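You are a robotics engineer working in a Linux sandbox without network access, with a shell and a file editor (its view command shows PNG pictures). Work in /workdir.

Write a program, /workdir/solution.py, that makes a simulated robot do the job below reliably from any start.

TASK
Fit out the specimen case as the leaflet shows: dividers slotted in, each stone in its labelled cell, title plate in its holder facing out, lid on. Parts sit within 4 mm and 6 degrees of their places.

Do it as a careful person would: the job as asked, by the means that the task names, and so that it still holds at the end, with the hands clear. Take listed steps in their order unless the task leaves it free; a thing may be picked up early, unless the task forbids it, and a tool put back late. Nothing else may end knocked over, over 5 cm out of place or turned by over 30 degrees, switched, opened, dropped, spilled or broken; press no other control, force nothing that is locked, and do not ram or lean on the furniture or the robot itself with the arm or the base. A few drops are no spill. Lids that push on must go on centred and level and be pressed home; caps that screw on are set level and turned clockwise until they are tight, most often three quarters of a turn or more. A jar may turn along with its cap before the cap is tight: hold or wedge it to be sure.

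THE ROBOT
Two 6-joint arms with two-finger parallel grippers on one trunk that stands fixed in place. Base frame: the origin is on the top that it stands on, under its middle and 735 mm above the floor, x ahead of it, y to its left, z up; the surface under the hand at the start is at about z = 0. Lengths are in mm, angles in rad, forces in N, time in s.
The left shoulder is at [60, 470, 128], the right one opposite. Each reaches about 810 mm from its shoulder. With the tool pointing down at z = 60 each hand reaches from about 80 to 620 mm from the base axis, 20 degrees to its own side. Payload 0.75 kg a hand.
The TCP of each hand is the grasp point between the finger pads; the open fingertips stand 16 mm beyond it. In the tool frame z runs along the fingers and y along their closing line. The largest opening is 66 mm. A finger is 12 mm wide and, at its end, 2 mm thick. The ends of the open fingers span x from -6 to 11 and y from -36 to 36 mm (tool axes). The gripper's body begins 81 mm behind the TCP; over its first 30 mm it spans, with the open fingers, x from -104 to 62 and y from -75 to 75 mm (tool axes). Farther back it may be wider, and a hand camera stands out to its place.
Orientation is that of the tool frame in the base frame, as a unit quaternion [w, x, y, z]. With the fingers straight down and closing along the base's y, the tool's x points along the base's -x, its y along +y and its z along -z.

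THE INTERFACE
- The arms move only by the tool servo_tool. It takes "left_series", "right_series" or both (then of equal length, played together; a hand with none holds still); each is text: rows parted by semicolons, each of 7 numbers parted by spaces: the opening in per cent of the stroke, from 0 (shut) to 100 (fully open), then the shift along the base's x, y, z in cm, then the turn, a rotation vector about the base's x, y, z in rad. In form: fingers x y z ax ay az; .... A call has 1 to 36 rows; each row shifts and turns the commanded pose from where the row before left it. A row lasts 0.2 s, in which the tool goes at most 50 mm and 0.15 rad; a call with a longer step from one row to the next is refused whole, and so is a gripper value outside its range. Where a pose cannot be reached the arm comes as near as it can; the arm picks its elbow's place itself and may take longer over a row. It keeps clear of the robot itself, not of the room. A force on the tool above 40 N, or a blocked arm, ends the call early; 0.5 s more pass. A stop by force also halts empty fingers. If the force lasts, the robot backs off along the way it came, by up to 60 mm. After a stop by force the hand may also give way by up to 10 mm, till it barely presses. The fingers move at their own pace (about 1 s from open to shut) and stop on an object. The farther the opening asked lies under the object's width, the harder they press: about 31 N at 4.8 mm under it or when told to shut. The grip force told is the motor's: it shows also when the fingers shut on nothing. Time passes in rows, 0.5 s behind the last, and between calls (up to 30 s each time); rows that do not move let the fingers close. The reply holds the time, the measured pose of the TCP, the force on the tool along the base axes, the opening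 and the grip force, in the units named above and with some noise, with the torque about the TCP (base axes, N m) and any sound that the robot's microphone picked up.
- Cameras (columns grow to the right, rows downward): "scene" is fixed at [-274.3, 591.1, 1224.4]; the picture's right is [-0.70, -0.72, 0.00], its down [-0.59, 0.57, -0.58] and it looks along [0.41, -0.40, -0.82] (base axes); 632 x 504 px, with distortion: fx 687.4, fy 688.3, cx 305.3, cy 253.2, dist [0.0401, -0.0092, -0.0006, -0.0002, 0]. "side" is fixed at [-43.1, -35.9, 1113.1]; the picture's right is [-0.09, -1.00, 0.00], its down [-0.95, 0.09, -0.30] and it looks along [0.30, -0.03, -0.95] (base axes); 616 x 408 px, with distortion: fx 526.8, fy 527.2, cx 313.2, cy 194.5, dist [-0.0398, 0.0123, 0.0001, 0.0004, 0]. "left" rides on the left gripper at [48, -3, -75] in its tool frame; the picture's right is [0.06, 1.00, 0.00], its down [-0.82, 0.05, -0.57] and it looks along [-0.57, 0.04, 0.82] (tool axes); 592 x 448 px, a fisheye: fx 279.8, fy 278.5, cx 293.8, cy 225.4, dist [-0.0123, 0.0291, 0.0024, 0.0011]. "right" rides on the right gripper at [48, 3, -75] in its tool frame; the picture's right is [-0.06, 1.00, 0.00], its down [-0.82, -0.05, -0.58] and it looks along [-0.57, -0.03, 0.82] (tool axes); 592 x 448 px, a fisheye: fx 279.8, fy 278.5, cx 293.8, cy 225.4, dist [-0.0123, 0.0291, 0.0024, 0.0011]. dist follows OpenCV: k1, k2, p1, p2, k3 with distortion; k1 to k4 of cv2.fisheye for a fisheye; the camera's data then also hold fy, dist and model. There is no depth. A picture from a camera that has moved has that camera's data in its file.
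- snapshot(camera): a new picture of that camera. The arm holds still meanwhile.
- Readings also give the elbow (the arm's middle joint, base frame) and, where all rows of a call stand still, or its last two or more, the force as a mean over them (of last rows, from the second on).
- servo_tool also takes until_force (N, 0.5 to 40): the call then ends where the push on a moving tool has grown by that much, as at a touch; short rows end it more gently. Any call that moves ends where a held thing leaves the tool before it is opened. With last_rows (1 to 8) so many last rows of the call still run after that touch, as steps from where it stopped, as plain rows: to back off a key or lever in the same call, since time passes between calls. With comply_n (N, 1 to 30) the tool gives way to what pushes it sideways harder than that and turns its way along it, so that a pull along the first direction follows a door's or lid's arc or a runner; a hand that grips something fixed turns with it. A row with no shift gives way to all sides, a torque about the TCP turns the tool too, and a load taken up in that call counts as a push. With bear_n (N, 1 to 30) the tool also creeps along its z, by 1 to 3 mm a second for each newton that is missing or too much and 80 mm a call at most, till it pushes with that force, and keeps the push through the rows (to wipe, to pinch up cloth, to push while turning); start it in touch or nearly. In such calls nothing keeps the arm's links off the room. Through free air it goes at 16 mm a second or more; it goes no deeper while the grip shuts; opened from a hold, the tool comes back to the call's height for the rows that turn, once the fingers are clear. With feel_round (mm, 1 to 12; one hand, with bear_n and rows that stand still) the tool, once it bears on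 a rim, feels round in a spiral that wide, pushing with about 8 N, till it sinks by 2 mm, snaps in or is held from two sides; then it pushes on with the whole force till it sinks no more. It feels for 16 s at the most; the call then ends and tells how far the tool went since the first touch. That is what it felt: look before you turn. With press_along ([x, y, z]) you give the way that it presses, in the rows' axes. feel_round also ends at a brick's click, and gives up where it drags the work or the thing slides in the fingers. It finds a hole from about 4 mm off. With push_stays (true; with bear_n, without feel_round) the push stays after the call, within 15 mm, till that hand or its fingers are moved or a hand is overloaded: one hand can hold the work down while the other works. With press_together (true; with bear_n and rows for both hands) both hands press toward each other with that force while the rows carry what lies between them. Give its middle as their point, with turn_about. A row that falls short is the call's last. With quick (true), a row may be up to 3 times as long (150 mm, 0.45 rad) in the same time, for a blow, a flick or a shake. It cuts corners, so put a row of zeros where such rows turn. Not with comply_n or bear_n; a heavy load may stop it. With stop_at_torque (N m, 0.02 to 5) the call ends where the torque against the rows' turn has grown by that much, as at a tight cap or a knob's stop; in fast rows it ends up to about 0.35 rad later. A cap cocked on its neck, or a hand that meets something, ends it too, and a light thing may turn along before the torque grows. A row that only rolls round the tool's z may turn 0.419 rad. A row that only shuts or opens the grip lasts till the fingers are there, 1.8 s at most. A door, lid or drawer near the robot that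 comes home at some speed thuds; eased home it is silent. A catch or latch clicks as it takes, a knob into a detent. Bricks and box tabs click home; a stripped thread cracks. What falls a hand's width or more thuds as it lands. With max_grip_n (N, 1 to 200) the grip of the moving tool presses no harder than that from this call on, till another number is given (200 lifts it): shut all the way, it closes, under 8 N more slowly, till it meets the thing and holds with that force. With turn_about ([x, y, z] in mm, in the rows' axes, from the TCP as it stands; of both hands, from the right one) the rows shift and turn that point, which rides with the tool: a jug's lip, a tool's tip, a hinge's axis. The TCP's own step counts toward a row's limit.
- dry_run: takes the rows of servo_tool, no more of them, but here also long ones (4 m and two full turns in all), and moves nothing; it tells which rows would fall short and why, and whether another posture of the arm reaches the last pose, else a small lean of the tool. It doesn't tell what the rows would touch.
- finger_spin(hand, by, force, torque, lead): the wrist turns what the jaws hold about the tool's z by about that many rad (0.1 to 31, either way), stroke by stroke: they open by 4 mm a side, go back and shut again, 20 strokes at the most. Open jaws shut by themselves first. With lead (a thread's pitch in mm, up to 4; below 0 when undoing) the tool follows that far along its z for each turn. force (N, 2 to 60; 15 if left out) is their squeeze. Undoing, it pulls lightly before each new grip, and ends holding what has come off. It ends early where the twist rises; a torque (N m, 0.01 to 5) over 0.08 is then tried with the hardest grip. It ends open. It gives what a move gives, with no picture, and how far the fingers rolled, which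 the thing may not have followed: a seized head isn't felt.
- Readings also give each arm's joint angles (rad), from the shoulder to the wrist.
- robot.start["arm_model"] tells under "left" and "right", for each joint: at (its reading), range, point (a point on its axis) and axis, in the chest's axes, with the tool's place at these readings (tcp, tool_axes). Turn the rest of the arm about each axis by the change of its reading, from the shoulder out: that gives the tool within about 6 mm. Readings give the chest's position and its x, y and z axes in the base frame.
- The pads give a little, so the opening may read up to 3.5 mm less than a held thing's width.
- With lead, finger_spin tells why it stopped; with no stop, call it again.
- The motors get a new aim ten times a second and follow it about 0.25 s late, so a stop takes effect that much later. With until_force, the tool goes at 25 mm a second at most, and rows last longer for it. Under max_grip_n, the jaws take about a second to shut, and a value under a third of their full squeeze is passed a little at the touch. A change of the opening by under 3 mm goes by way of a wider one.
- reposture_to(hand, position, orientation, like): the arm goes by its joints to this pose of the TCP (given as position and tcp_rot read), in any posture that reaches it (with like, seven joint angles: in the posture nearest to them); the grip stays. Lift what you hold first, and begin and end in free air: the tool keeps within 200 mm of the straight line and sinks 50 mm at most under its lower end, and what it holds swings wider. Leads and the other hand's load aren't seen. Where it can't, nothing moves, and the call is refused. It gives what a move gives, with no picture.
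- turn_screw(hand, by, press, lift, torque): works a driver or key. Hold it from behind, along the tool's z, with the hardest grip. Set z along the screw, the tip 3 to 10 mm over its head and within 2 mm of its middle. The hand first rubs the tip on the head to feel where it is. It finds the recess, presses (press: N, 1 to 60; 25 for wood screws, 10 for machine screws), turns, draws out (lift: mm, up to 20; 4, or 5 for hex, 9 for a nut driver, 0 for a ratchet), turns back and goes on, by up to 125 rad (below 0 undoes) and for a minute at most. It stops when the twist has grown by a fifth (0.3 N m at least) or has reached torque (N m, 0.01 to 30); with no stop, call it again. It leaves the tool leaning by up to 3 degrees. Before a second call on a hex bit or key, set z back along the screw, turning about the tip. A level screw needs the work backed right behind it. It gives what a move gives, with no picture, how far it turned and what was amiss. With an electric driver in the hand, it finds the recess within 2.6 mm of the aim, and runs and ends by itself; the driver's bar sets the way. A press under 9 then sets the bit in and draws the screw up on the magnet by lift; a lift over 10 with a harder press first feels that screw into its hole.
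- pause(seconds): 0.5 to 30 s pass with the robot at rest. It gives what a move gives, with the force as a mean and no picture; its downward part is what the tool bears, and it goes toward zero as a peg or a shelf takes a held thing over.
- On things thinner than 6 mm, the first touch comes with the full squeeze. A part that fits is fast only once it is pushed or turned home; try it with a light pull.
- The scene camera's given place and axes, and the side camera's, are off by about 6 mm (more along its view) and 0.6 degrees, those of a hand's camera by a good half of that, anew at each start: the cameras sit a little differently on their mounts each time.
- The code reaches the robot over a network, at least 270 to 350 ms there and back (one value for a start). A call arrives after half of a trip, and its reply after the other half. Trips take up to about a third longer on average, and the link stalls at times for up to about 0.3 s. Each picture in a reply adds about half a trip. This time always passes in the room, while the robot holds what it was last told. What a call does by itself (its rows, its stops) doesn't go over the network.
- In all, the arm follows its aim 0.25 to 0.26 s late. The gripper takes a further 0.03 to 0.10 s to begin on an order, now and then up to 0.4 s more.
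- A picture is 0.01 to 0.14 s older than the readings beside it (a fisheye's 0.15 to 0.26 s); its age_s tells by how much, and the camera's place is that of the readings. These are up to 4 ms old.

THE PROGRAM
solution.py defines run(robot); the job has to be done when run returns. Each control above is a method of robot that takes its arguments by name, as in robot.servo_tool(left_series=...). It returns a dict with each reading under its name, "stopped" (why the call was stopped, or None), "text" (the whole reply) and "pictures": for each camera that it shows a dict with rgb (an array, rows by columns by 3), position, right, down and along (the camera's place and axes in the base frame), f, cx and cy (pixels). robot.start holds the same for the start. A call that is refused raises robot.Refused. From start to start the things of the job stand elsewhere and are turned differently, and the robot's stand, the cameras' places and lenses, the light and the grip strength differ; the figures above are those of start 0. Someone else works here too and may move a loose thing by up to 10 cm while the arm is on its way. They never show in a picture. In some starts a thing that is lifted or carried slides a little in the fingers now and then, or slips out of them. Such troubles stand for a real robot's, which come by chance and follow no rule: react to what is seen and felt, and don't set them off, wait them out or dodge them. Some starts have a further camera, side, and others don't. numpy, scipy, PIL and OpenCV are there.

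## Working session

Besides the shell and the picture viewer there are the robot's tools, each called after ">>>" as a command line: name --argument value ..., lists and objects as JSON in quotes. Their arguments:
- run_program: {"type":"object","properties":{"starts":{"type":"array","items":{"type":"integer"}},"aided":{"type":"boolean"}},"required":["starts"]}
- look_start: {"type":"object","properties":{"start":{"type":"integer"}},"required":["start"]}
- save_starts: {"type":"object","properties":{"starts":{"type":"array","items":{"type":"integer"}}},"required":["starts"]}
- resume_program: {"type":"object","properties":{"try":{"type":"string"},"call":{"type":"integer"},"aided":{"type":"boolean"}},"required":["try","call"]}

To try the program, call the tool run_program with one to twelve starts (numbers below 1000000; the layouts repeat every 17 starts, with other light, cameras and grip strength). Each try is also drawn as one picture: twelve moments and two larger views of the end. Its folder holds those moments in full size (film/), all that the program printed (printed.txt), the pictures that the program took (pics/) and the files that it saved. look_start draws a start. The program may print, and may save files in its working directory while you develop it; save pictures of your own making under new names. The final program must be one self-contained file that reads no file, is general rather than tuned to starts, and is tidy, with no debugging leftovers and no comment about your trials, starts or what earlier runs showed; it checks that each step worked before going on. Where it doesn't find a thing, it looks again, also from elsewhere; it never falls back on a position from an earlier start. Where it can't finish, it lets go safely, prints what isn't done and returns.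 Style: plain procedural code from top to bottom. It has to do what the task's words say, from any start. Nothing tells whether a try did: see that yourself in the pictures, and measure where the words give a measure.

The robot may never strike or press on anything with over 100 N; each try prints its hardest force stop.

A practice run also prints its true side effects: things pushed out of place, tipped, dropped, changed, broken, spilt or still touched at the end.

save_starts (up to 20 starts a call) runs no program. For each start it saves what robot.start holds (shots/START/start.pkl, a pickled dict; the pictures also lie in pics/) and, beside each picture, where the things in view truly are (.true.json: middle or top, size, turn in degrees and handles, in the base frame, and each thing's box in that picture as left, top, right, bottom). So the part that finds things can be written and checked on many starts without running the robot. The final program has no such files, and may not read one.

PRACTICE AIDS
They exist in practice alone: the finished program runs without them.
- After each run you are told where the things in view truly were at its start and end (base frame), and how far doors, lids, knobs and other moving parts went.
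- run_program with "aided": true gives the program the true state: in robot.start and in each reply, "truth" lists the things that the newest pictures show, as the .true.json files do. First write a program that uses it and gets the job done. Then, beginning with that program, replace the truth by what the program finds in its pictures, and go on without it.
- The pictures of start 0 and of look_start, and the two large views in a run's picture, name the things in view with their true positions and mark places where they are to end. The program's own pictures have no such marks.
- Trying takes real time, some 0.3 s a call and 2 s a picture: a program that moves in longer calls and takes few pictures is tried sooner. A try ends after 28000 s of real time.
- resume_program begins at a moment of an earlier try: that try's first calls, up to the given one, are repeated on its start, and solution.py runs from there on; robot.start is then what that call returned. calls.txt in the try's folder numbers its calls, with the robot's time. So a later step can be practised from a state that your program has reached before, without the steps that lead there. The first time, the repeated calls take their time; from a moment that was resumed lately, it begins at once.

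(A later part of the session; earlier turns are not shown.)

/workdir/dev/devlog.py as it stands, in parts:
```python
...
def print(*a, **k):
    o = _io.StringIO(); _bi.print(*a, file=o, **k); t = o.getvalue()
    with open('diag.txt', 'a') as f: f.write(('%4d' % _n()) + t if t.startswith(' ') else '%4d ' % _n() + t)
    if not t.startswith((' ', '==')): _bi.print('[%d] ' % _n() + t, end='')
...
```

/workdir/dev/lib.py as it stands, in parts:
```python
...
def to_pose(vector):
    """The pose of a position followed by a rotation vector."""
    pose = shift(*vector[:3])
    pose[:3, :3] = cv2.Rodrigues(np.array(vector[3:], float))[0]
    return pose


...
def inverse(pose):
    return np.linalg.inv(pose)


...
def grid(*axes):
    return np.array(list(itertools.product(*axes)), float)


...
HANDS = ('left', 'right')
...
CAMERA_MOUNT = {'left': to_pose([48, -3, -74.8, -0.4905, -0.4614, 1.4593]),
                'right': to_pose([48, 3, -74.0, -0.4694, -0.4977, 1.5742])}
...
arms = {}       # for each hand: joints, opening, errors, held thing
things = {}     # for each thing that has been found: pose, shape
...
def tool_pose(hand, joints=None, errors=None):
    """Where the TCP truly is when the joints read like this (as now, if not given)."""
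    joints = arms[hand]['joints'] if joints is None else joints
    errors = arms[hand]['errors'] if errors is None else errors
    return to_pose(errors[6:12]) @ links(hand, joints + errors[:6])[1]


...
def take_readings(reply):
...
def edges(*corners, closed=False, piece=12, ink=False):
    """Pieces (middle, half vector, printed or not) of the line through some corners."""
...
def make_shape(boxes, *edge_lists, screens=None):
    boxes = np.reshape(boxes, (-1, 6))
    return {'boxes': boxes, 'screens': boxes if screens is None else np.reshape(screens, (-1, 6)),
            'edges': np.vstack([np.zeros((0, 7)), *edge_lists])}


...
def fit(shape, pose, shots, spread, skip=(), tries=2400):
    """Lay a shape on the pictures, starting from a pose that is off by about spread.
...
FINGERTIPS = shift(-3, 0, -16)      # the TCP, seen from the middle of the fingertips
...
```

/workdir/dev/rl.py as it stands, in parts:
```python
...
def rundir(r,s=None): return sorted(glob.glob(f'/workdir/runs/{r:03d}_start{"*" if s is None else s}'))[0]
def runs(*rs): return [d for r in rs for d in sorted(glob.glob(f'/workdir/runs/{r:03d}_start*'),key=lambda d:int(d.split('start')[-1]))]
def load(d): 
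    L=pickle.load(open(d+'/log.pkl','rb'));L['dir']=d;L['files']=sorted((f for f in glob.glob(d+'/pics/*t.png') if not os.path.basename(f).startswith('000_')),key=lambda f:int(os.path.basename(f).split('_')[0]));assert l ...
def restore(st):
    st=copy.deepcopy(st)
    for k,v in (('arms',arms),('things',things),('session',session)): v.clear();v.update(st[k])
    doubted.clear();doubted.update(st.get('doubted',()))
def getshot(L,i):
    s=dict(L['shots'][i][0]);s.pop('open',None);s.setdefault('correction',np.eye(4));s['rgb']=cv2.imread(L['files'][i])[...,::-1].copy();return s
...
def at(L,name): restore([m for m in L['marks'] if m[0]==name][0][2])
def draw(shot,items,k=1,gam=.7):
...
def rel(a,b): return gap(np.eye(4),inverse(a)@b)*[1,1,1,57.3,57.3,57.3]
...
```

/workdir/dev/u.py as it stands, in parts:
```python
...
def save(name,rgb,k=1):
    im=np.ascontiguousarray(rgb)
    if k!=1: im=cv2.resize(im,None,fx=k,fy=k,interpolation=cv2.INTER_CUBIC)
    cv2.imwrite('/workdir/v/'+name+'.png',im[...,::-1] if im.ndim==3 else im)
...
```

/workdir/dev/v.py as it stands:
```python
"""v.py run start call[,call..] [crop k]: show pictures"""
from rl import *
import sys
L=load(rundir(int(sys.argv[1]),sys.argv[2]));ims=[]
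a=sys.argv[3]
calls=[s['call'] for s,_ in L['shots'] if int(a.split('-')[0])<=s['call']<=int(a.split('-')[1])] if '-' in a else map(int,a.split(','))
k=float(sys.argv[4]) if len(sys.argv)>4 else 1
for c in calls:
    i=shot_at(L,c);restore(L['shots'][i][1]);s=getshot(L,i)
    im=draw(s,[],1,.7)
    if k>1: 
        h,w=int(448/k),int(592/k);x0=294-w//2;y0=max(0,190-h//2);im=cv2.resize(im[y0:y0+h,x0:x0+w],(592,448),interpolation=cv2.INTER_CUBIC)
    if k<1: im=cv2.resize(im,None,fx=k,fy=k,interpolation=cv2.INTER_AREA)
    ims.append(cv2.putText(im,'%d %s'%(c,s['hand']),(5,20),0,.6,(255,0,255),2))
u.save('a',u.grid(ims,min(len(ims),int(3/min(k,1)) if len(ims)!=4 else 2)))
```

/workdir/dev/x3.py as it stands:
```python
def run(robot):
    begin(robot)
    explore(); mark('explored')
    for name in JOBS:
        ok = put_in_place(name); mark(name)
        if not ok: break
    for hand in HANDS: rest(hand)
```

View /workdir/v/a.png

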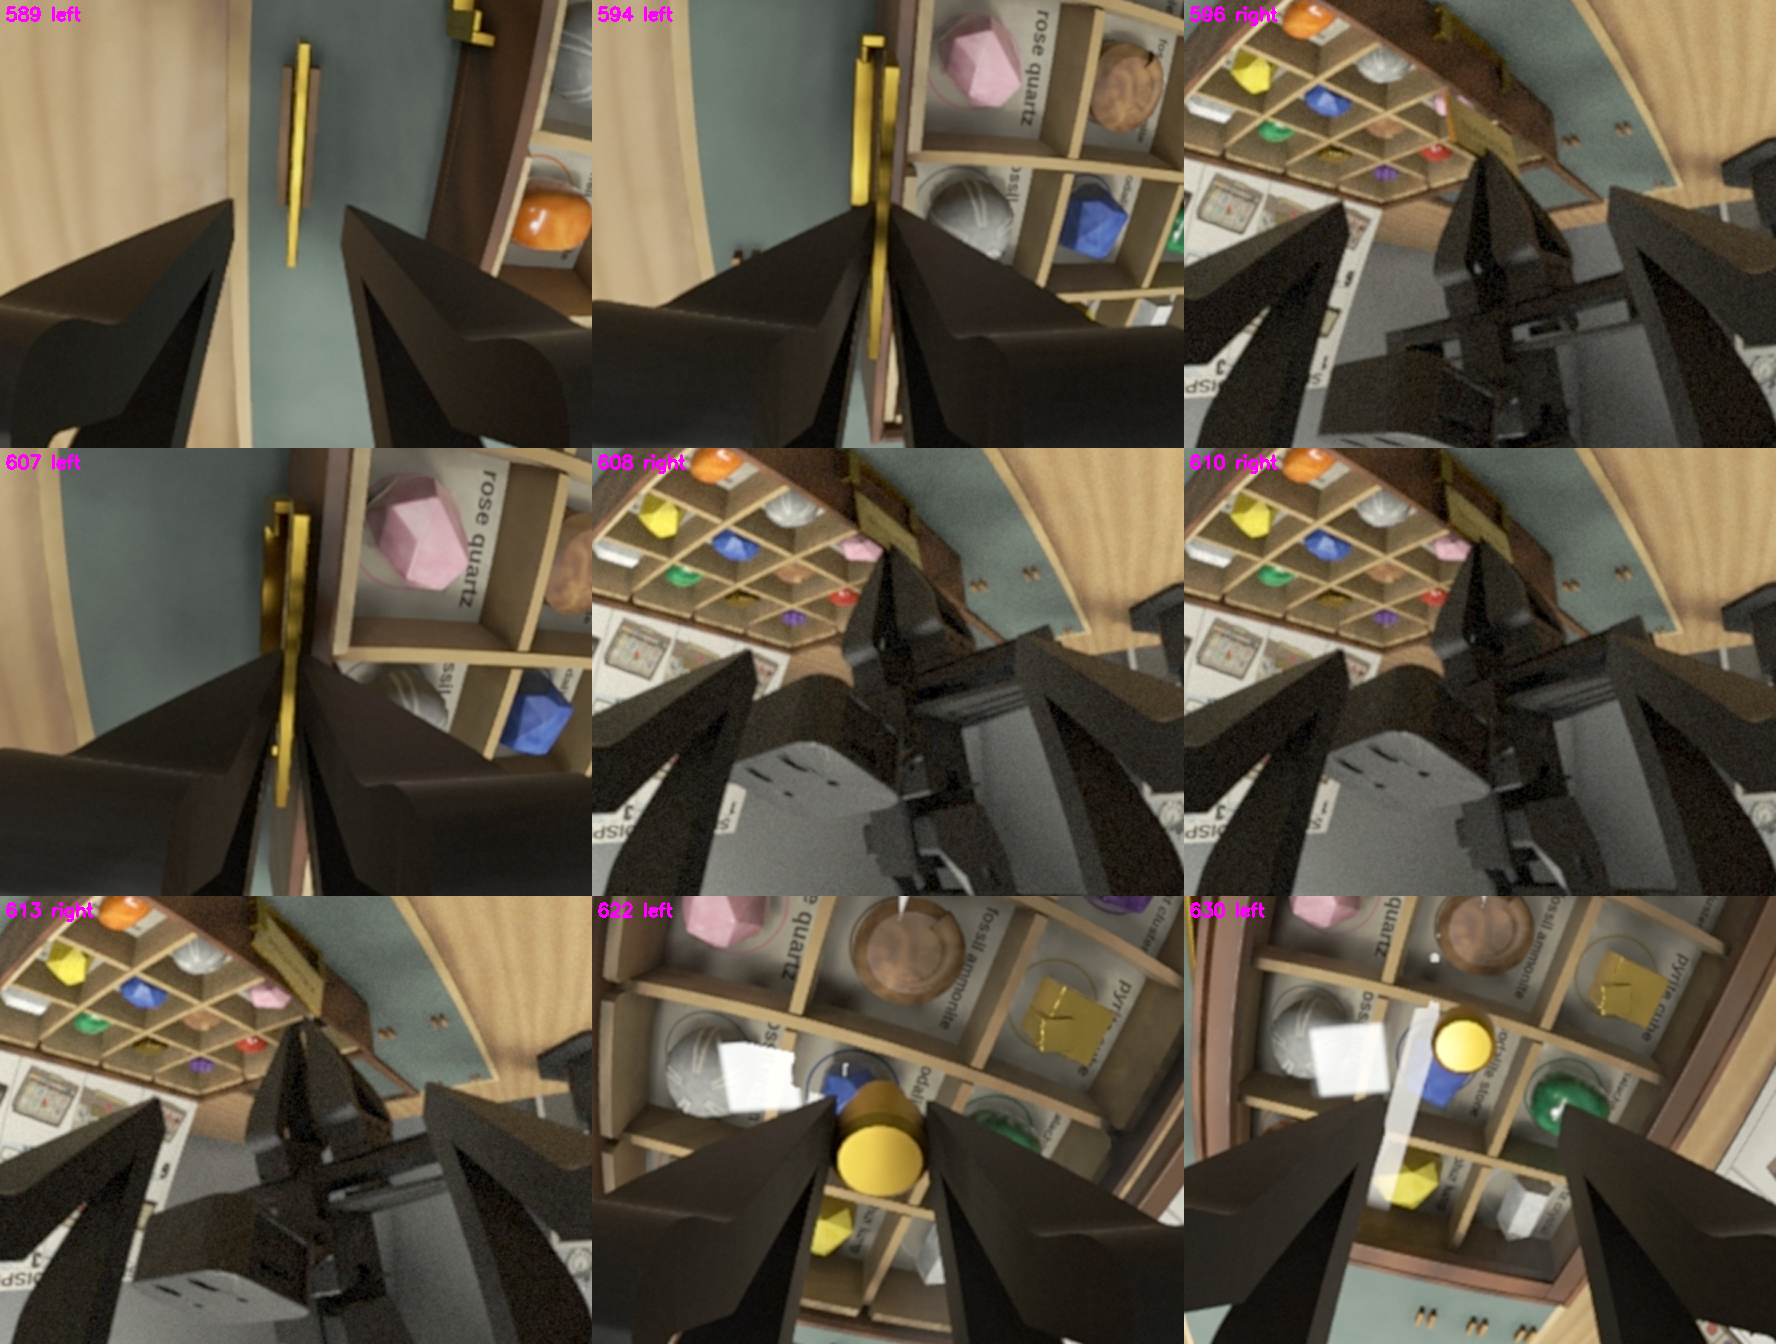

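```bash
cd /workdir/dev; python v.py 11 9 573,600,613,640,670,691 1.8; cat > d3.py <<'E'
from rl import *
import sys
L=load(rundir(11,9))
for c in (575,576,577,615,616,617,618,643,644,645):
    n,k,r=L['calls'][c-1];print(c,n,k.get('right_series','')[:400]);print('    ',r['right_position'],r['right_gripper_width'],r['right_grip_force'],r['right_wrist_force'],r['stopped'])
print(L['calls'][616][2]['text'])
L=load(rundir(11,3))
for c in (255,256,257,258):
    n,k,r=L['calls'][c-1];print(c,n,k.get('right_series','')[:400]);print('    ',r.get('right_position'),r.get('right_gripper_width'),r.get('right_grip_force'),r.get('stopped'))
E
python d3.py; tail -22 ../runs/011_start3/diag.txt | head -5; grep -n "25[0-9] " ../runs/011_start3/diag.txt | head
```

```text
575 servo_tool 67.85102 0.17355 0.22353 0.13792 0.00703 -0.00178 -0.00792; 67.85102 0.00000 0.00000 0.00000 0.00000 0.00000 0.00000; 67.85102 0.00000 0.00000 0.00000 0.00000 0.00000 0.00000; 67.85102 -0.13316 -0.16601 -0.10077 -0.00483 0.00136 0.00524
     [288.0, -200.2, 38.3] 44.1 0.0 [-2.3, -1.3, -1.1] None
576 servo_tool 0.00000 0.00000 0.00000 0.00000 0.00000 0.00000 0.00000; 0.00000 0.00000 0.00000 0.00000 0.00000 0.00000 0.00000; 0.00000 0.00000 0.00000 0.00000 0.00000 0.00000 0.00000; 0.00000 0.00000 0.00000 0.00000 0.00000 0.00000 0.00000
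     [291.0, -196.5, 48.0] 0.0 21.5 [-0.7, -0.4, 2.2] stopped in row 3 (right hand): the held thing left the tool; the commanded pose is now the measured one
577 servo_tool 51.18435 0.00000 0.00000 0.00000 0.00000 0.00000 0.00000; 51.18435 0.00000 0.00000 0.00000 0.00000 0.00000 0.00000; 51.18435 0.00000 0.00000 0.00000 0.00000 0.00000 0.00000; 51.18435 0.00000 0.00000 0.00000 0.00000 0.00000 0.00000
     [291.2, -196.6, 48.3] 33.9 0.1 [0.1, -2.0, 0.4] None
615 servo_tool 75.75758 -0.19524 -0.04531 -0.87675 0.00004 0.01316 -0.00291; 75.75758 0.00225 -0.09732 -0.95628 -0.00198 0.00060 -0.00162; 75.75758 -0.00049 -0.07050 -1.06221 -0.00172 0.00071 -0.00128; 75.75758 -0.00030 -0.06193 -1.06228 -0.00164 0.00072 -0.00114; 75.75758 -0.00233 -0.06289 -1.06169 -0.00168 0.00072 -0.00109; 75.75758 -0.00146 -0.06419 -1.06176 -0.00174 0.00073 -0.00110; 75.75758 -0.00229 -0.047
     [396.9, -449.7, 30.2] 50.3 0.1 [1.9, 0.8, -1.4] None
616 servo_tool 0.00000 0.00000 0.00000 0.00000 0.00000 0.00000 0.00000; 0.00000 0.00000 0.00000 0.00000 0.00000 0.00000 0.00000; 0.00000 0.00000 0.00000 0.00000 0.00000 0.00000 0.00000; 0.00000 0.00000 0.00000 0.00000 0.00000 0.00000 0.00000
     [397.4, -449.3, 31.5] 24.2 33.7 [3.0, -0.5, 1.5] None
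617 servo_tool 0.00000 0.41801 0.13901 1.15620 0.00333 -0.01969 0.00550; 0.00000 -0.04794 0.09347 0.99621 0.00139 0.00010 0.00279; 0.00000 -0.05130 0.06097 1.10677 0.00107 0.00009 0.00174; 0.00000 -0.04975 0.04949 1.10636 0.00091 0.00008 0.00144; 0.00000 -0.05196 0.04835 1.10656 0.00086 0.00008 0.00150; 0.00000 -0.05108 0.04695 1.10610 0.00080 0.00008 0.00152; 0.00000 -0.04575 0.03176 0.99526 0.00060 0.00006 0.0
     [400.6, -448.7, 47.2] 0.0 21.5 [0.9, -0.3, 3.6] stopped in row 4 (right hand): the held thing left the tool; the commanded pose is now the measured one
618 servo_tool 0.00000 0.69185 0.19477 2.75066 0.00401 -0.02431 0.00548; 0.00000 -0.04810 0.09089 0.99299 0.00127 0.00009 0.00281; 0.00000 -0.05290 0.05892 1.10340 0.00097 0.00009 0.00179; 0.00000 -0.04987 0.04748 1.10264 0.00082 0.00008 0.00148; 0.00000 -0.04598 0.03224 0.99244 0.00062 0.00007 0.00108; 0.00000 -0.02160 -0.02199 0.49626 0.00003 0.00002 -0.00061; 0.00000 0.00000 0.00000 0.00000 0.00000 0.00000 0.
     [402.0, -445.7, 110.2] 0.0 20.7 [1.8, -0.4, -0.8] None
643 servo_tool 72.05611 0.25443 0.09627 0.03729 0.00289 -0.00398 -0.00084; 72.05611 0.00000 0.00000 0.00000 0.00000 0.00000 0.00000; 72.05611 0.00000 0.00000 0.00000 0.00000 0.00000 0.00000; 72.05611 -0.18739 -0.06195 -0.01438 -0.00159 0.00242 0.00017
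     [398.6, -447.9, 29.8] 47.6 0.1 [0.2, -0.6, -1.0] None
644 servo_tool 0.00000 0.00000 0.00000 0.00000 0.00000 0.00000 0.00000; 0.00000 0.00000 0.00000 0.00000 0.00000 0.00000 0.00000; 0.00000 0.00000 0.00000 0.00000 0.00000 0.00000 0.00000; 0.00000 0.00000 0.00000 0.00000 0.00000 0.00000 0.00000
     [399.0, -447.9, 30.8] 24.2 33.2 [-0.7, -0.6, 1.4] None
645 servo_tool 0.00000 0.35126 0.08352 1.10675 0.00143 -0.01756 0.00404; 0.00000 -0.04825 0.09368 0.99613 0.00142 0.00011 0.00305; 0.00000 -0.05137 0.06014 1.10672 0.00106 0.00010 0.00177; 0.00000 -0.04975 0.04843 1.10633 0.00089 0.00009 0.00141; 0.00000 -0.05193 0.04734 1.10653 0.00084 0.00009 0.00147; 0.00000 -0.05104 0.04594 1.10607 0.00078 0.00008 0.00150; 0.00000 -0.04565 0.03073 0.99525 0.00058 0.00007 0.0
     [402.3, -445.9, 46.3] 0.0 24.2 [0.2, -0.2, 4.1] stopped in row 4 (right hand): the held thing left the tool; the commanded pose is now the measured one
clock: 1546.1
left_position: [256.5, 405.4, 229.7]
left_tcp_rot: [-0.007, 0.024, 1.0, 0.007]
left_wrist_force: [-0.1, 0.0, -0.5]
left_wrist_torque: [0.0, -0.01, 0.02]
left_gripper_width: 30.4
left_grip_force: 0.0
left_joint angles: [0.326, -0.492, 0.0, 2.033, -0.009, 1.62, 0.276]
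left_elbow: [-24.9, 498.8, 421.0]
right_position: [400.6, -448.7, 47.2]
right_tcp_rot: [0.009, 0.291, 0.957, 0.01]
right_wrist_force: [0.9, -0.3, 3.6]
right_wrist_torque: [0.06, 0.09, 0.05]
right_gripper_width: 0.0
right_grip_force: 21.5
right_joint angles: [0.054, 0.108, 0.0, 2.077, 0.017, 0.934, 0.634]
right_elbow: [151.1, -465.0, 420.0]
right joints allow a turn about the tool's z of: [2.269, -3.665]
chest position: [-0.1, -0.0, 128.0]
chest axes: [[1.0, 0.0, 0.0], [0.0, 1.0, 0.0], [0.0, 0.0, 1.0]]
stopped in row 4 (right hand): the held thing left the tool; the commanded pose is now the measured one
255 servo_tool 75.36871 -0.16791 -0.04379 -0.71449 -0.00291 0.01287 0.00052; 75.36871 0.03188 -0.05875 -0.88053 0.00038 -0.00056 -0.00024; 75.36871 0.03477 -0.03359 -0.97996 0.00015 -0.00062 -0.00089; 75.36871 0.02837 -0.03610 -0.97841 0.00007 -0.00061 -0.00104; 75.36871 0.03320 -0.03641 -0.98016 0.00002 -0.00060 -0.00105; 75.36871 0.02617 -0.03840 -0.97820 -0.00004 -0.00059 -0.00105; 75.36871 0.02776 -0.03551 -
     [210.7, -448.5, 24.7] 49.1 0.0 None
256 servo_tool 75.36871 0.32222 0.01548 0.13261 0.00324 -0.00746 -0.00095; 75.36871 0.00000 0.00000 0.00000 0.00000 0.00000 0.00000; 75.36871 0.00000 0.00000 0.00000 0.00000 0.00000 0.00000; 75.36871 -0.23227 -0.00308 -0.10055 -0.00203 0.00499 0.00052
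     [211.9, -448.2, 25.3] 49.1 0.0 None
257 servo_tool 0.00000 0.00000 0.00000 0.00000 0.00000 0.00000 0.00000; 0.00000 0.00000 0.00000 0.00000 0.00000 0.00000 0.00000; 0.00000 0.00000 0.00000 0.00000 0.00000 0.00000 0.00000; 0.00000 0.00000 0.00000 0.00000 0.00000 0.00000 0.00000
     [212.2, -448.2, 25.6] 25.7 32.6 None
258 servo_tool 0.00000 0.32839 0.05966 0.79664 -0.00030 -0.01208 0.00128; 0.00000 -0.02480 0.01607 1.01162 0.00070 0.00013 0.00118; 0.00000 -0.02798 0.01087 1.12279 0.00056 0.00011 0.00083; 0.00000 -0.02644 0.00848 1.12066 0.00046 0.00009 0.00073; 0.00000 -0.03028 0.00691 1.12013 0.00041 0.00008 0.00075; 0.00000 -0.02845 0.00596 1.11798 0.00035 0.00007 0.00074; 0.00000 -0.02606 0.00356 1.00503 0.00026 0.00005 0.
     [211.4, -447.6, 99.4] 0.0 25.9 stopped in row 11 (right hand): the held thing left the tool; the commanded pose is now the measured one
    shots = [look(hand, middle + (*aside, 0), middle + (*aside, 270) + (-40, 0, 0), things)
             ~~~~^^^^^^^^^^^^^^^^^^^^^^^^^^^^^^^^^^^^^^^^^^^^^^^^^^^^^^^^^^^^^^^^^^^^^^^^^^
  File "solution.py", line 561, in look
    travel(hand, joints[index])
    ~~~~~~^^^^^^^^^^^^^^^^^^^^^
145: 252   confirm case 0.79 [ 0.1 -0.1  0.2  0.  -0.   0.1]
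146: 252   seat (np.float64(8.3), np.float64(1.1), array([-1.5, -7.3,  0. ]))
147: 252 == [252] amethyst  (cpu 43)
148: 252   options [(4.1, 'right', False)]
149: 254   confirm pyrite 6.0
150: 254   options [(5.4, 'right', False)]
151: 257   grip right pyrite 29.7 25.7
152: 258   [258] stopped: stopped in row 11 (right hand): the held thing left the tool; the commanded pose is now the measured one
153: 258 pyrite: the pyrite has slipped out of the fingers
154: 258 Traceback (most recent call last):
```

View /workdir/v/a.png

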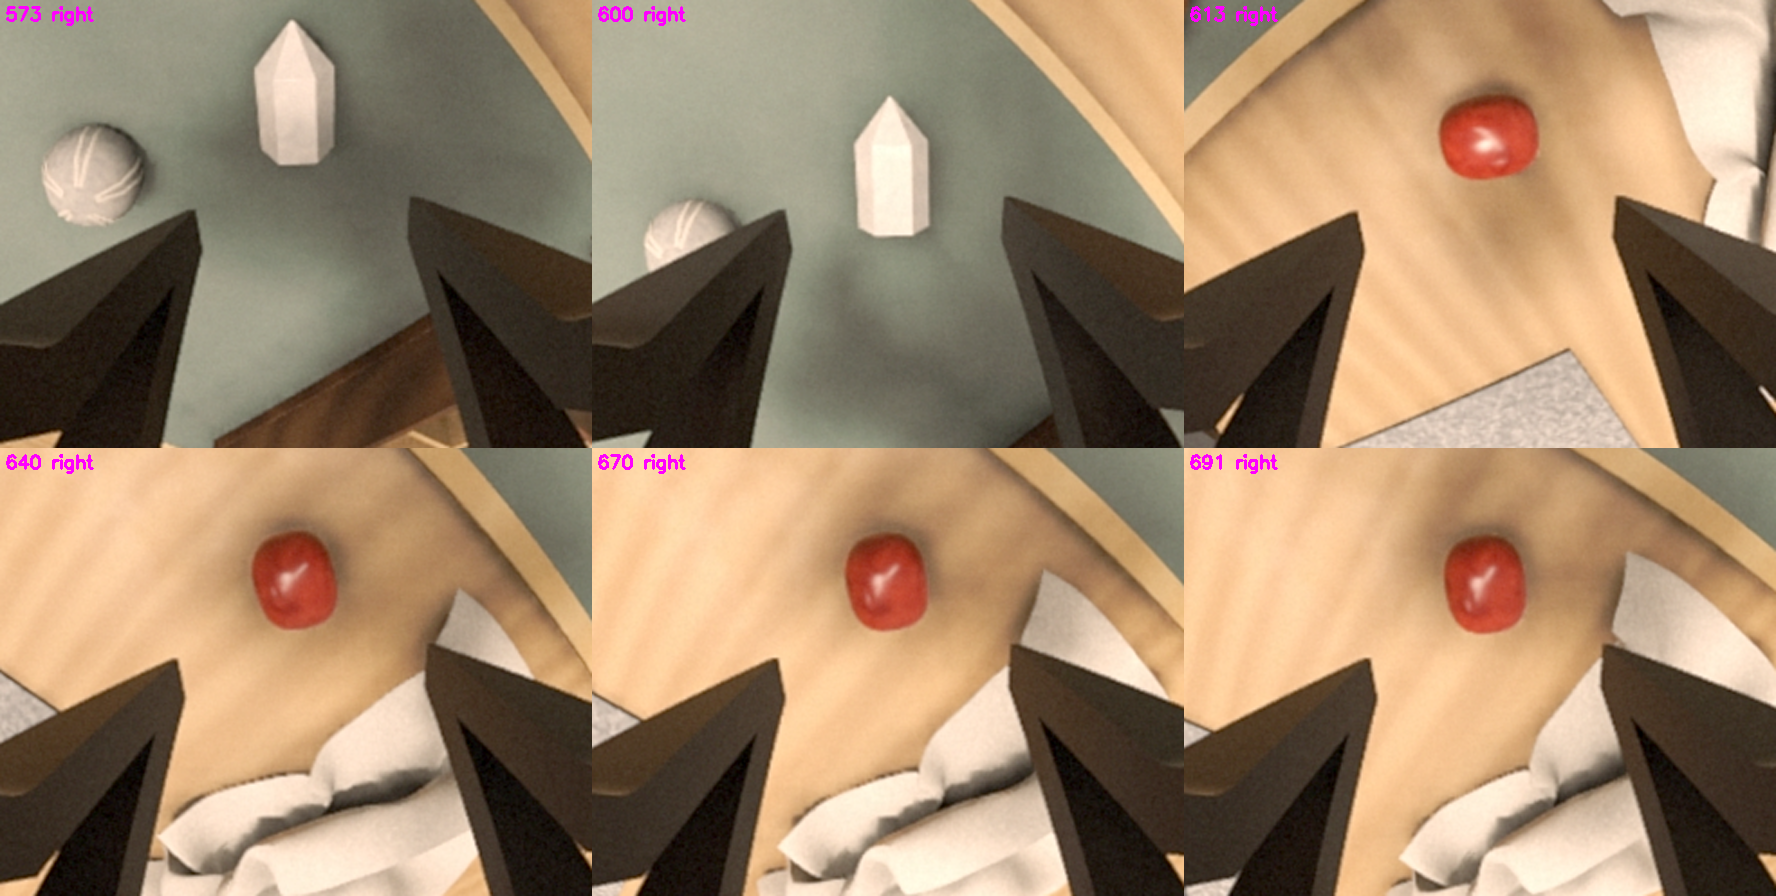

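```bash
cd /workdir/dev; cat >> rl.py <<'E'
def readings(L,c):
    take_readings(L['calls'][c-1][2])
E
cat > d4.py <<'E'
from rl import *
import re
for d in runs(11):
    L=load(d);at(L,'explored');print(d)
    for h in HANDS: print(h,arms[h]['errors']*np.repeat([1000,1000,1,1000,1,1000],3))
    for l in open(d+'/diag.txt'):
        m=re.match(r' *(\d+) +grip (\w+) (.*)',l)
        if m:
            c=int(m[1]);h=m[2];i=max(i for i,(s,_) in enumerate(L['shots']) if s['call']<c);restore(L['shots'][i][1])
            for a in arms.values():a['held']=None
            readings(L,c-1);a=tool_pose(h)@inverse(FINGERTIPS);readings(L,c);b=tool_pose(h)@inverse(FINGERTIPS)
            print('  ',c,h,m[3],a[:3,3],b[:3,3]-a[:3,3],np.degrees(np.arccos(-a[2,2])).round())
E
python d4.py
```

```text
/workdir/runs/011_start3
left [ 17.15  -3.42  -0.26 -38.48   1.57  23.2    0.43  -0.06   0.52  -2.4    2.5    0.25   0.28  -1.85   0.27  -0.88  -3.12   0.21]
right [  8.14   3.41   1.49 -17.67 -28.01  73.73  -0.57   0.03   1.29   2.62  -2.43  -0.25   0.85  -1.32  -7.56  -0.12  -0.13   0.38]
   92 left first long divider 4 3.1 [306.36 274.07  19.27] [ 0.61 -0.08  0.6 ] 40.0
   133 right second long divider 4 3.1 [252.02 212.31  22.55] [ 0.54 -0.1  -0.2 ] 40.0
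   158 right first short divider 4 3.1 [ 484.42 -350.04   20.41] [-0.22 -0.12 -0.  ] 0.0
   181 right second short divider 4 3.1 [ 444.08 -350.69   21.29] [ 0.01 -0.33  0.01] 0.0
   205 right third short divider 4 3.1 [ 524.07 -349.95   18.19] [-0.52 -0.99  0.51] 0.0
   243 right amethyst 30.0 28.1 [ 183.01 -186.16    4.95] [0.21 0.03 0.21] 0.0
   257 right pyrite 29.7 25.7 [ 212.9  -448.68    8.99] [ 0.34 -0.    0.31] 0.0
/workdir/runs/011_start9
left [ -5.06  12.39  -8.04  -6.23 -14.92 -55.61   0.04  -2.81  -0.01  -3.04  -5.32  -0.71   3.77   3.35  -8.48  -2.95   0.48  -0.36]
right [  4.54  48.69  -5.61 -49.49   4.29 -33.8   -0.01   3.28   8.85  32.25 -30.37   0.71   2.63  -1.4   -5.93  -2.76   7.93  -0.29]
   99 left first long divider 4 3.1 [253.73 342.52  20.29] [0.32 0.22 0.1 ] 10.0
   137 left second long divider 4 3.1 [309.16 341.22  19.8 ] [0.08 0.22 0.1 ] 1.0
   189 right first short divider 4 3.1 [ 478.18 -316.13   17.15] [-0.55  0.35  0.62] 20.0
   197 left first short divider 4 3.1 [357.84  94.91 118.32] [-0.07 -0.1   0.1 ] 0.0
   234 right second short divider 4 3.1 [ 438.2  -321.99   17.14] [-0.91  0.76  0.1 ] 20.0
   490 right third short divider 4 2.7 [ 517.99 -256.33   19.45] [-0.19  0.2   0.2 ] 10.0
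   517 left amethyst 31.4 28.1 [211.88 -33.47   5.52] [ 0.12 -0.43  0.21] 11.0
   530 right pyrite 29.5 23.0 [ 339.97 -123.27   13.73] [0.1 0.1 0.1] 23.0
   540 left pyrite 26.1 22.6 [109.74 -30.11   5.79] [-0.23  0.44  0.1 ] 0.0
   557 right malachite 31.0 26.9 [ 212.52 -291.37   11.52] [0.36 0.52 0.17] 23.0
   576 right quartz crystal 24.8 0.0 [ 288.91 -202.86   17.2 ] [3.36 4.06 9.77] 12.0
   603 right quartz crystal 24.2 21.4 [ 287.78 -204.39   12.57] [ 0.33 -0.33  0.12] 11.0
   616 right jasper 30.0 24.2 [ 390.8  -451.31    5.29] [0.6  0.33 1.31] 0.0
   644 right jasper 27.6 24.2 [ 392.79 -449.28    4.94] [ 0.45 -0.05  1.  ] 0.0
   673 right jasper 27.5 23.8 [ 395.18 -446.66    5.47] [0.78 0.82 1.22] 0.0
   693 right jasper 27.5 24.2 [ 400.67 -444.22    5.36] [ 0.87 -0.32  0.78] 0.0
   717 right jasper 27.5 23.8 [ 405.02 -443.13    4.91] [ 0.7 -0.3  1.6] 0.0
   739 right jasper 27.5 24.6 [ 408.77 -443.15    4.24] [ 0.6  -0.39  1.4 ] 0.0
/workdir/runs/011_start10
left [-1.91  7.13 -3.81 -7.06 -1.87 81.78  0.26 -1.82  0.48 -1.22 -5.55 -0.73  0.98  1.47  3.42 -8.68  3.54  0.38]
right [ 18.1   30.81  -5.03 -67.37  -0.92  45.43  -0.18   1.88   6.92  18.57 -16.62   0.93   2.28   0.83  -9.99   2.47   4.58   0.33]
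   91 left first long divider 4 3.6 [248.86 343.99  20.96] [ 1.36 -0.66  0.48] 10.0
   116 left second long divider 4 3.2 [306.6  339.77  22.51] [-0.45  0.14 -0.01] 1.0
   186 right first short divider 4 3.2 [ 478.51 -313.4    18.92] [ 0.57 -0.52  0.03] 1.0
   194 left first short divider 4 3.2 [184.72 -32.16 118.53] [ 0.48  0.94 -0.  ] 20.0
   255 right second short divider 4 3.2 [ 438.79 -253.1    20.81] [0.31 0.04 0.19] 31.0
   293 right third short divider 4 3.2 [ 519.2  -251.46   18.32] [-0.31 -0.03  0.01] 10.0
   329 right amethyst 30.5 28.6 [ 117.95 -280.77    6.52] [-0.23 -0.14 -0.01] 0.0
   343 left amethyst 29.5 28.2 [123.37  31.46   6.16] [-0.55  1.44  0.32] 0.0
   359 right pyrite 27.0 22.3 [ 184.39 -342.61    5.86] [ 0.1  0.1 -0. ] 0.0
   369 left pyrite 26.0 22.3 [109.29  18.98   6.27] [ 0.5   1.26 -0.1 ] 0.0
   385 left malachite 29.5 27.7 [189.14  59.61   4.65] [0.04 0.08 0.  ] 23.0
   404 right quartz crystal 24.7 21.8 [ 149.36 -104.69    4.49] [ 0.35 -0.22  0.23] 11.0
   421 right jasper 28.5 26.2 [ 256.6  -451.5     5.28] [ 0.1  -0.21  0.1 ] 0.0
   431 left jasper 29.0 26.4 [153.28  33.01   5.32] [ 0.19 -0.7   0.7 ] 0.0
   452 left ammonite 38.5 36.0 [149.09 -38.51   2.24] [0.06 0.11 0.2 ] 0.0
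   467 right sodalite 29.9 26.9 [ 375.92 -210.54   14.66] [-0.03  0.52  0.18] 12.0
   485 right sulphur 31.3 29.1 [ 365.39 -144.58   14.09] [-0.49 -0.79  0.13] 0.0
   502 right obsidian 25.9 24.8 [ 249.71 -233.3    14.14] [ 0.34 -0.18  0.01] 0.0
   517 left obsidian 25.3 25.0 [167.96  17.15   5.  ] [-0.42  0.61 -0.69] 0.0
   533 right rose quartz 27.5 26.5 [ 353.25 -467.14    5.61] [0.45 0.02 0.  ] 23.0
   557 right sea urchin 36.0 34.7 [ 627.63 -232.79    4.86] [0.7  0.94 0.18] 23.0
   575 right carnelian 26.1 23.6 [ 658.49 -286.3     3.72] [-0.56 -0.55  0.16] 23.0
   591 left title plate 4 2.0 [243.82 -31.67  32.98] [ 0.   -0.55  0.19] 0.0
   619 left lid 18.5 19.2 [434.9  343.31  24.71] [ 0.21 -0.54 -0.  ] 0.0
```

```bash
cd /workdir/dev; cat > g1.py <<'E'
from rl import *
from scipy.spatial.transform import Rotation as R
for s in range(17):
    st=u.load(s);o=[]
    for h in HANDS:
        p=st['pictures'][h];w,x,y,z=st[h+'_tcp_rot'];T=to_pose(np.r_[st[h+'_position'],R.from_quat([x,y,z,w]).as_rotvec()])
        C=np.eye(4);C[:3]=np.c_[p['right'],p['down'],p['along'],p['position']]
        o+=[rel(CAMERA_MOUNT[h],inverse(T)@C).round(1),round(p['f']),round(p['cx']),round(p['cy']),st[h+'_gripper_width']]
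    print(s,*o)
ims=[]
for d in runs(11)+runs(7)[:3]:
    L=load(d);S=[getshot(L,i) for i in range(32)]
    for h in HANDS:
        m=np.percentile([s['rgb'] for s in S if s['hand']==h],70,axis=0)
        s=[s for s in S if s['hand']==h][0];c=np.int32(s['centre'])
        im=(255*(m/255.)**.5).astype(np.uint8)[c[1]-75:c[1]+85,c[0]-160:c[0]+160]
        ims.append(cv2.resize(im,None,fx=2.5,fy=2.5,interpolation=cv2.INTER_CUBIC))
u.save('a',u.grid(ims[:8],2))
E
python g1.py
```

```text
0 [ 0.9 -0.8 -0.5  0.1  0.   0. ] 280 294 225 65.9 [-0.1  0.3  0.2 -0.   0.   0.1] 280 294 225 65.9
1 [ 1.9  0.2  0.3 -0.  -0.1  0.1] 280 294 225 66.0 [-1.1  0.3  0.4 -0.  -0.1  0.1] 280 294 225 66.0
2 [ 1.1  0.9  0.9 -0.  -0.   0.1] 280 294 225 66.1 [-1.  -0.2  0.  -0.   0.   0.1] 280 294 225 66.1
3 [ 1.2 -1.1 -1.1 -0.1  0.2 -0.1] 280 294 225 66.1 [-0.1  0.9  0.4 -0.1  0.2 -0. ] 280 294 225 66.1
4 [-0.6  1.7  1.   0.   0.  -0.1] 280 294 225 66.1 [-0.2 -0.6 -0.3 -0.1  0.1  0. ] 280 294 225 66.1
5 [-1.7 -0.5 -0.5 -0.1 -0.1 -0. ] 280 294 225 66.1 [ 0.7 -0.   0.4 -0.1 -0.1 -0.1] 280 294 225 66.1
6 [-1.  -1.1 -0.7 -0.   0.   0.1] 280 294 225 66.0 [ 0.4  0.5 -0.3  0.1  0.1 -0. ] 280 294 225 66.0
7 [-1.5  0.9  0.7  0.  -0.1 -0. ] 280 294 225 66.1 [ 0.1 -0.8 -0.5 -0.  -0.  -0. ] 280 294 225 66.1
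8 [ 0.9 -1.5 -1.1  0.  -0.1 -0.1] 280 294 225 66.0 [-0.   0.8  0.7  0.  -0.1 -0.1] 280 294 225 66.0
9 [-0.4 -1.  -0.6  0.   0.  -0.1] 280 294 225 65.9 [ 0.4  0.4  0.2  0.1 -0.   0. ] 280 294 225 65.9
10 [ 0.9 -0.4 -0.3  0.1 -0.1  0. ] 280 294 225 66.0 [-0.3  0.2  0.  -0.  -0.1  0. ] 280 294 225 66.0
11 [-0.4  1.1  0.9 -0.   0.1 -0.1] 280 294 225 66.0 [-0.5 -0.4 -0.7  0.   0.  -0. ] 280 294 225 66.0
12 [-0.6 -1.  -0.9  0.1  0.1 -0. ] 280 294 225 66.0 [ 0.5  0.5 -0.   0.1  0.1  0.1] 280 294 225 66.0
13 [ 1.  -1.1 -0.8  0.1 -0.  -0. ] 280 294 225 66.0 [ 0.1  0.5  0.5  0.  -0.   0. ] 280 294 225 66.0
14 [ 0.5 -1.2 -0.7 -0.   0.  -0.1] 280 294 225 65.9 [ 0.   0.8  0.4 -0.1  0.   0.1] 280 294 225 65.9
15 [-1.1  1.1  0.6  0.  -0.  -0.1] 280 294 225 65.9 [ 0.1 -0.8 -0.4  0.   0.   0.1] 280 294 225 65.9
16 [-1.2 -0.7 -0.6  0.   0.  -0.1] 280 294 225 66.1 [ 0.8 -0.1  0.1  0.   0.  -0. ] 280 294 225 66.1
```

View /workdir/v/a.png

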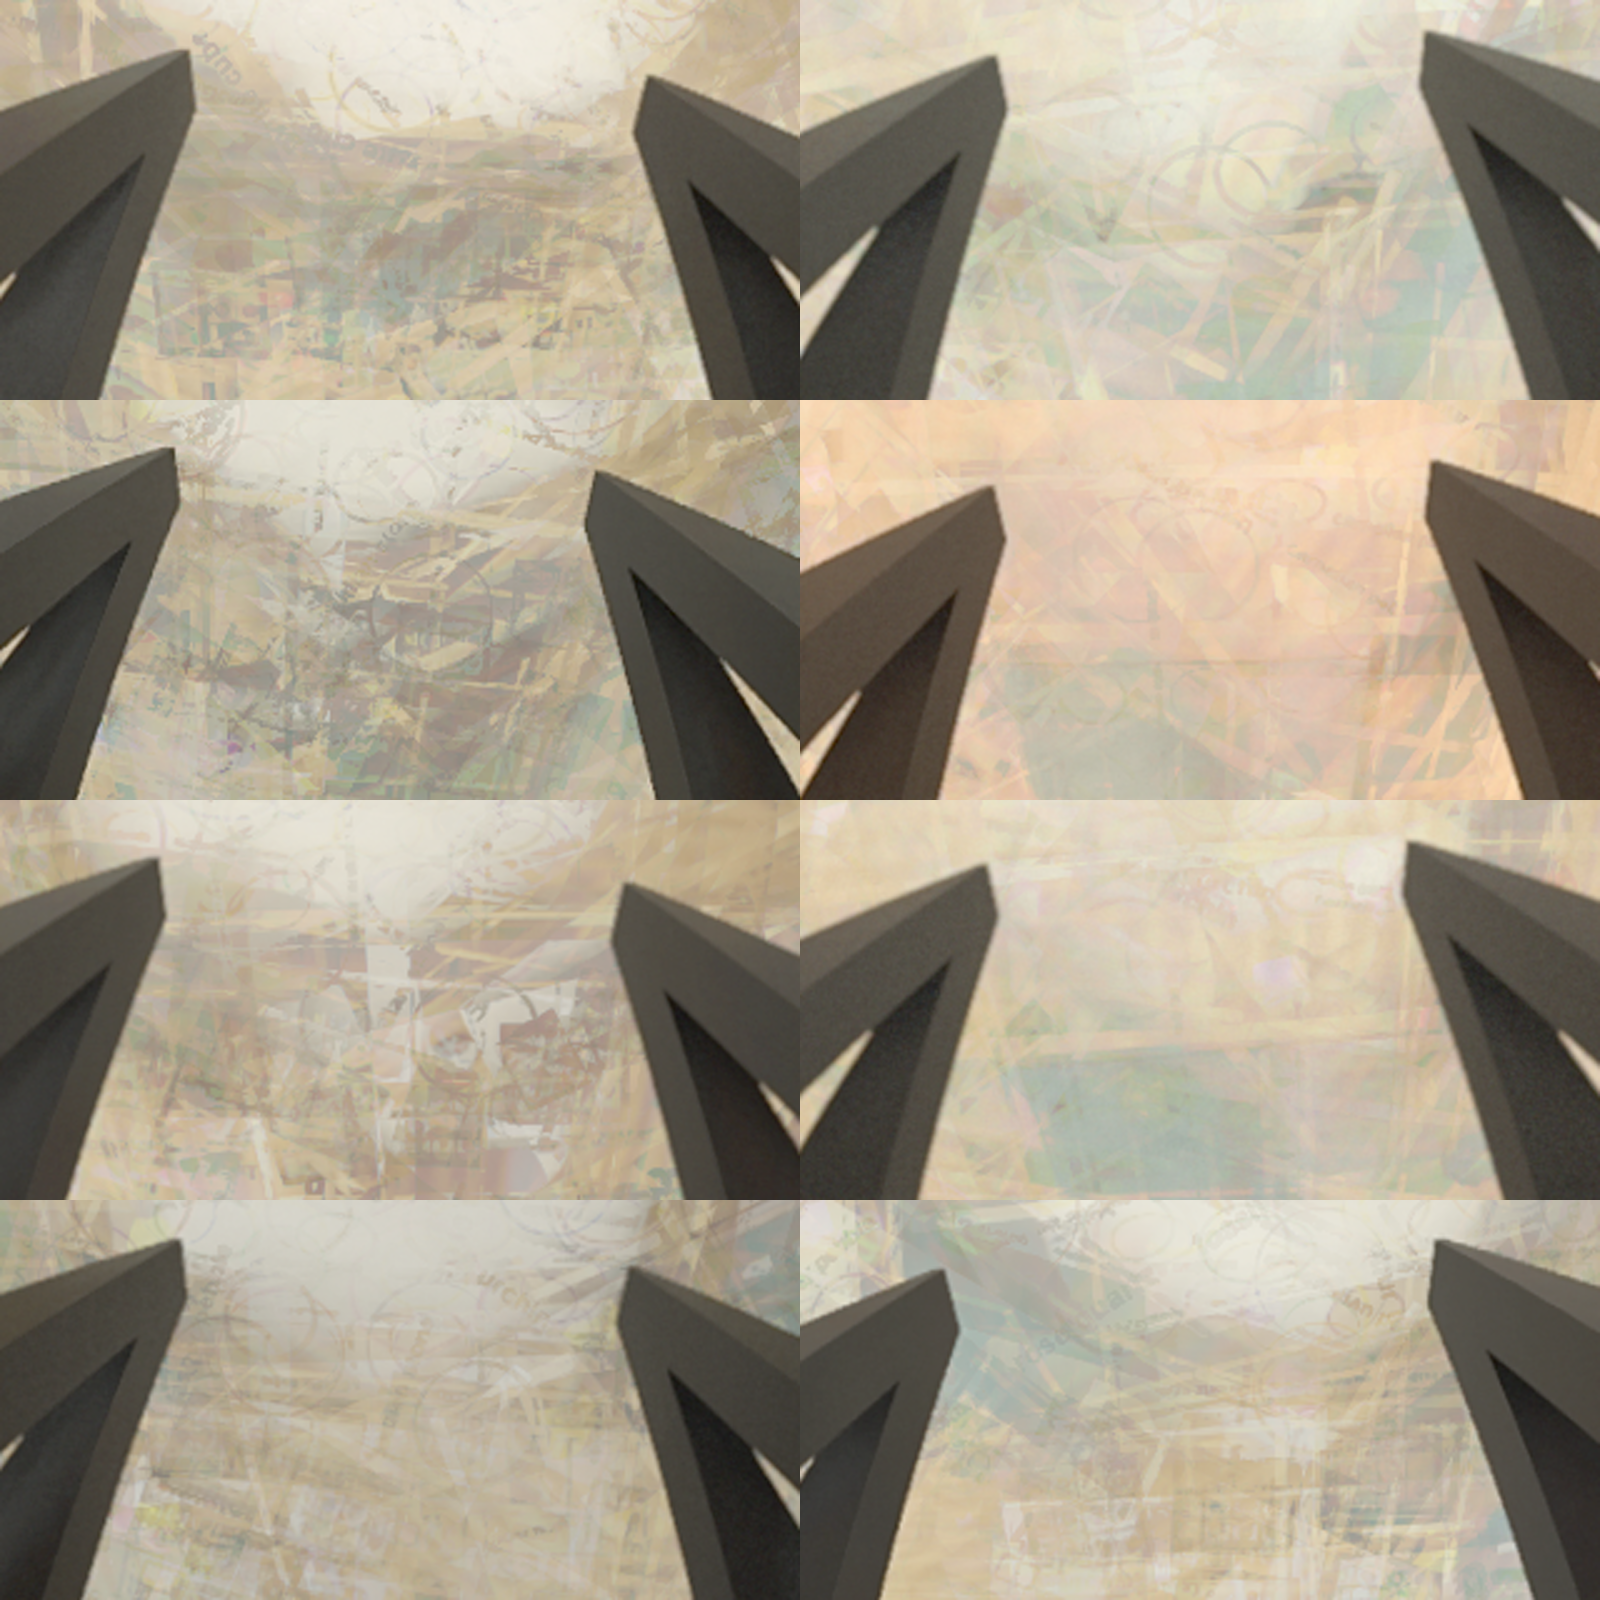

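```bash
cd /workdir/dev; cat > g2.py <<'E'
"""finger silhouette model"""
from rl import *
def fshape(p):
    x0,x1,dy,a,b,c,e,d=p
    L=[]
    for s in (-1,1):
        L+=[edges((x0,s*(33+dy),16),(x1,s*(33+dy),16),piece=3),
            edges((x1-a*1,s*(33+dy+b*1),15),(x1-a*30,s*(33+dy+b*30),-14),piece=6),
            edges((x0+c*2,s*(33+d+e*2),14),(x0+c*24,s*(33+d+e*24),-8),piece=5)]
    return make_shape([(0,0,-500,1,1,1)],*L)
data=[]
for d in runs(7)+runs(11)[1:]:
    L=load(d);S=[getshot(L,i) for i in range(32)];restore(L['shots'][0][1]);things.clear()
    for h in HANDS:
        s=dict([s for s in S if s['hand']==h][0]);s['rgb']=np.uint8(np.percentile([s['rgb'] for s in S if s['hand']==h],70,axis=0))
        s['open']=np.ones(s['rgb'].shape[:2],np.uint8);data.append((d,h,s))
pickle.dump(data,open('fingers.pkl','wb'))
p=[9,-1.5,0,.42,.11,.2,.47,.5]
ims=[]
for d,h,s in data[:4]:
    T=tool_pose(h,s['joints']);pose,q=fit(fshape(p),T,[s],(3,3,3,.3,.3,.3));print(h,q,rel(T,pose))
    ims.append(draw(s,[(fshape(p),pose,(255,0,0))],3,.5)[450:1000,380:1380])
u.save('a',u.grid(ims,2))
E
python g2.py
```

```text
left 0.679097518615961 [-0.49 -0.13  0.87 -0.26  0.14  0.16]
right 0.6400446718875583 [ 3.35 -1.36 -7.    0.14  0.18 -0.12]
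left 0.6099710285021198 [ 2.79  3.46  0.77 -0.07  0.   -0.2 ]
right 0.6904228310013438 [-2.96  3.51  3.13  0.17  0.08 -0.08]
```

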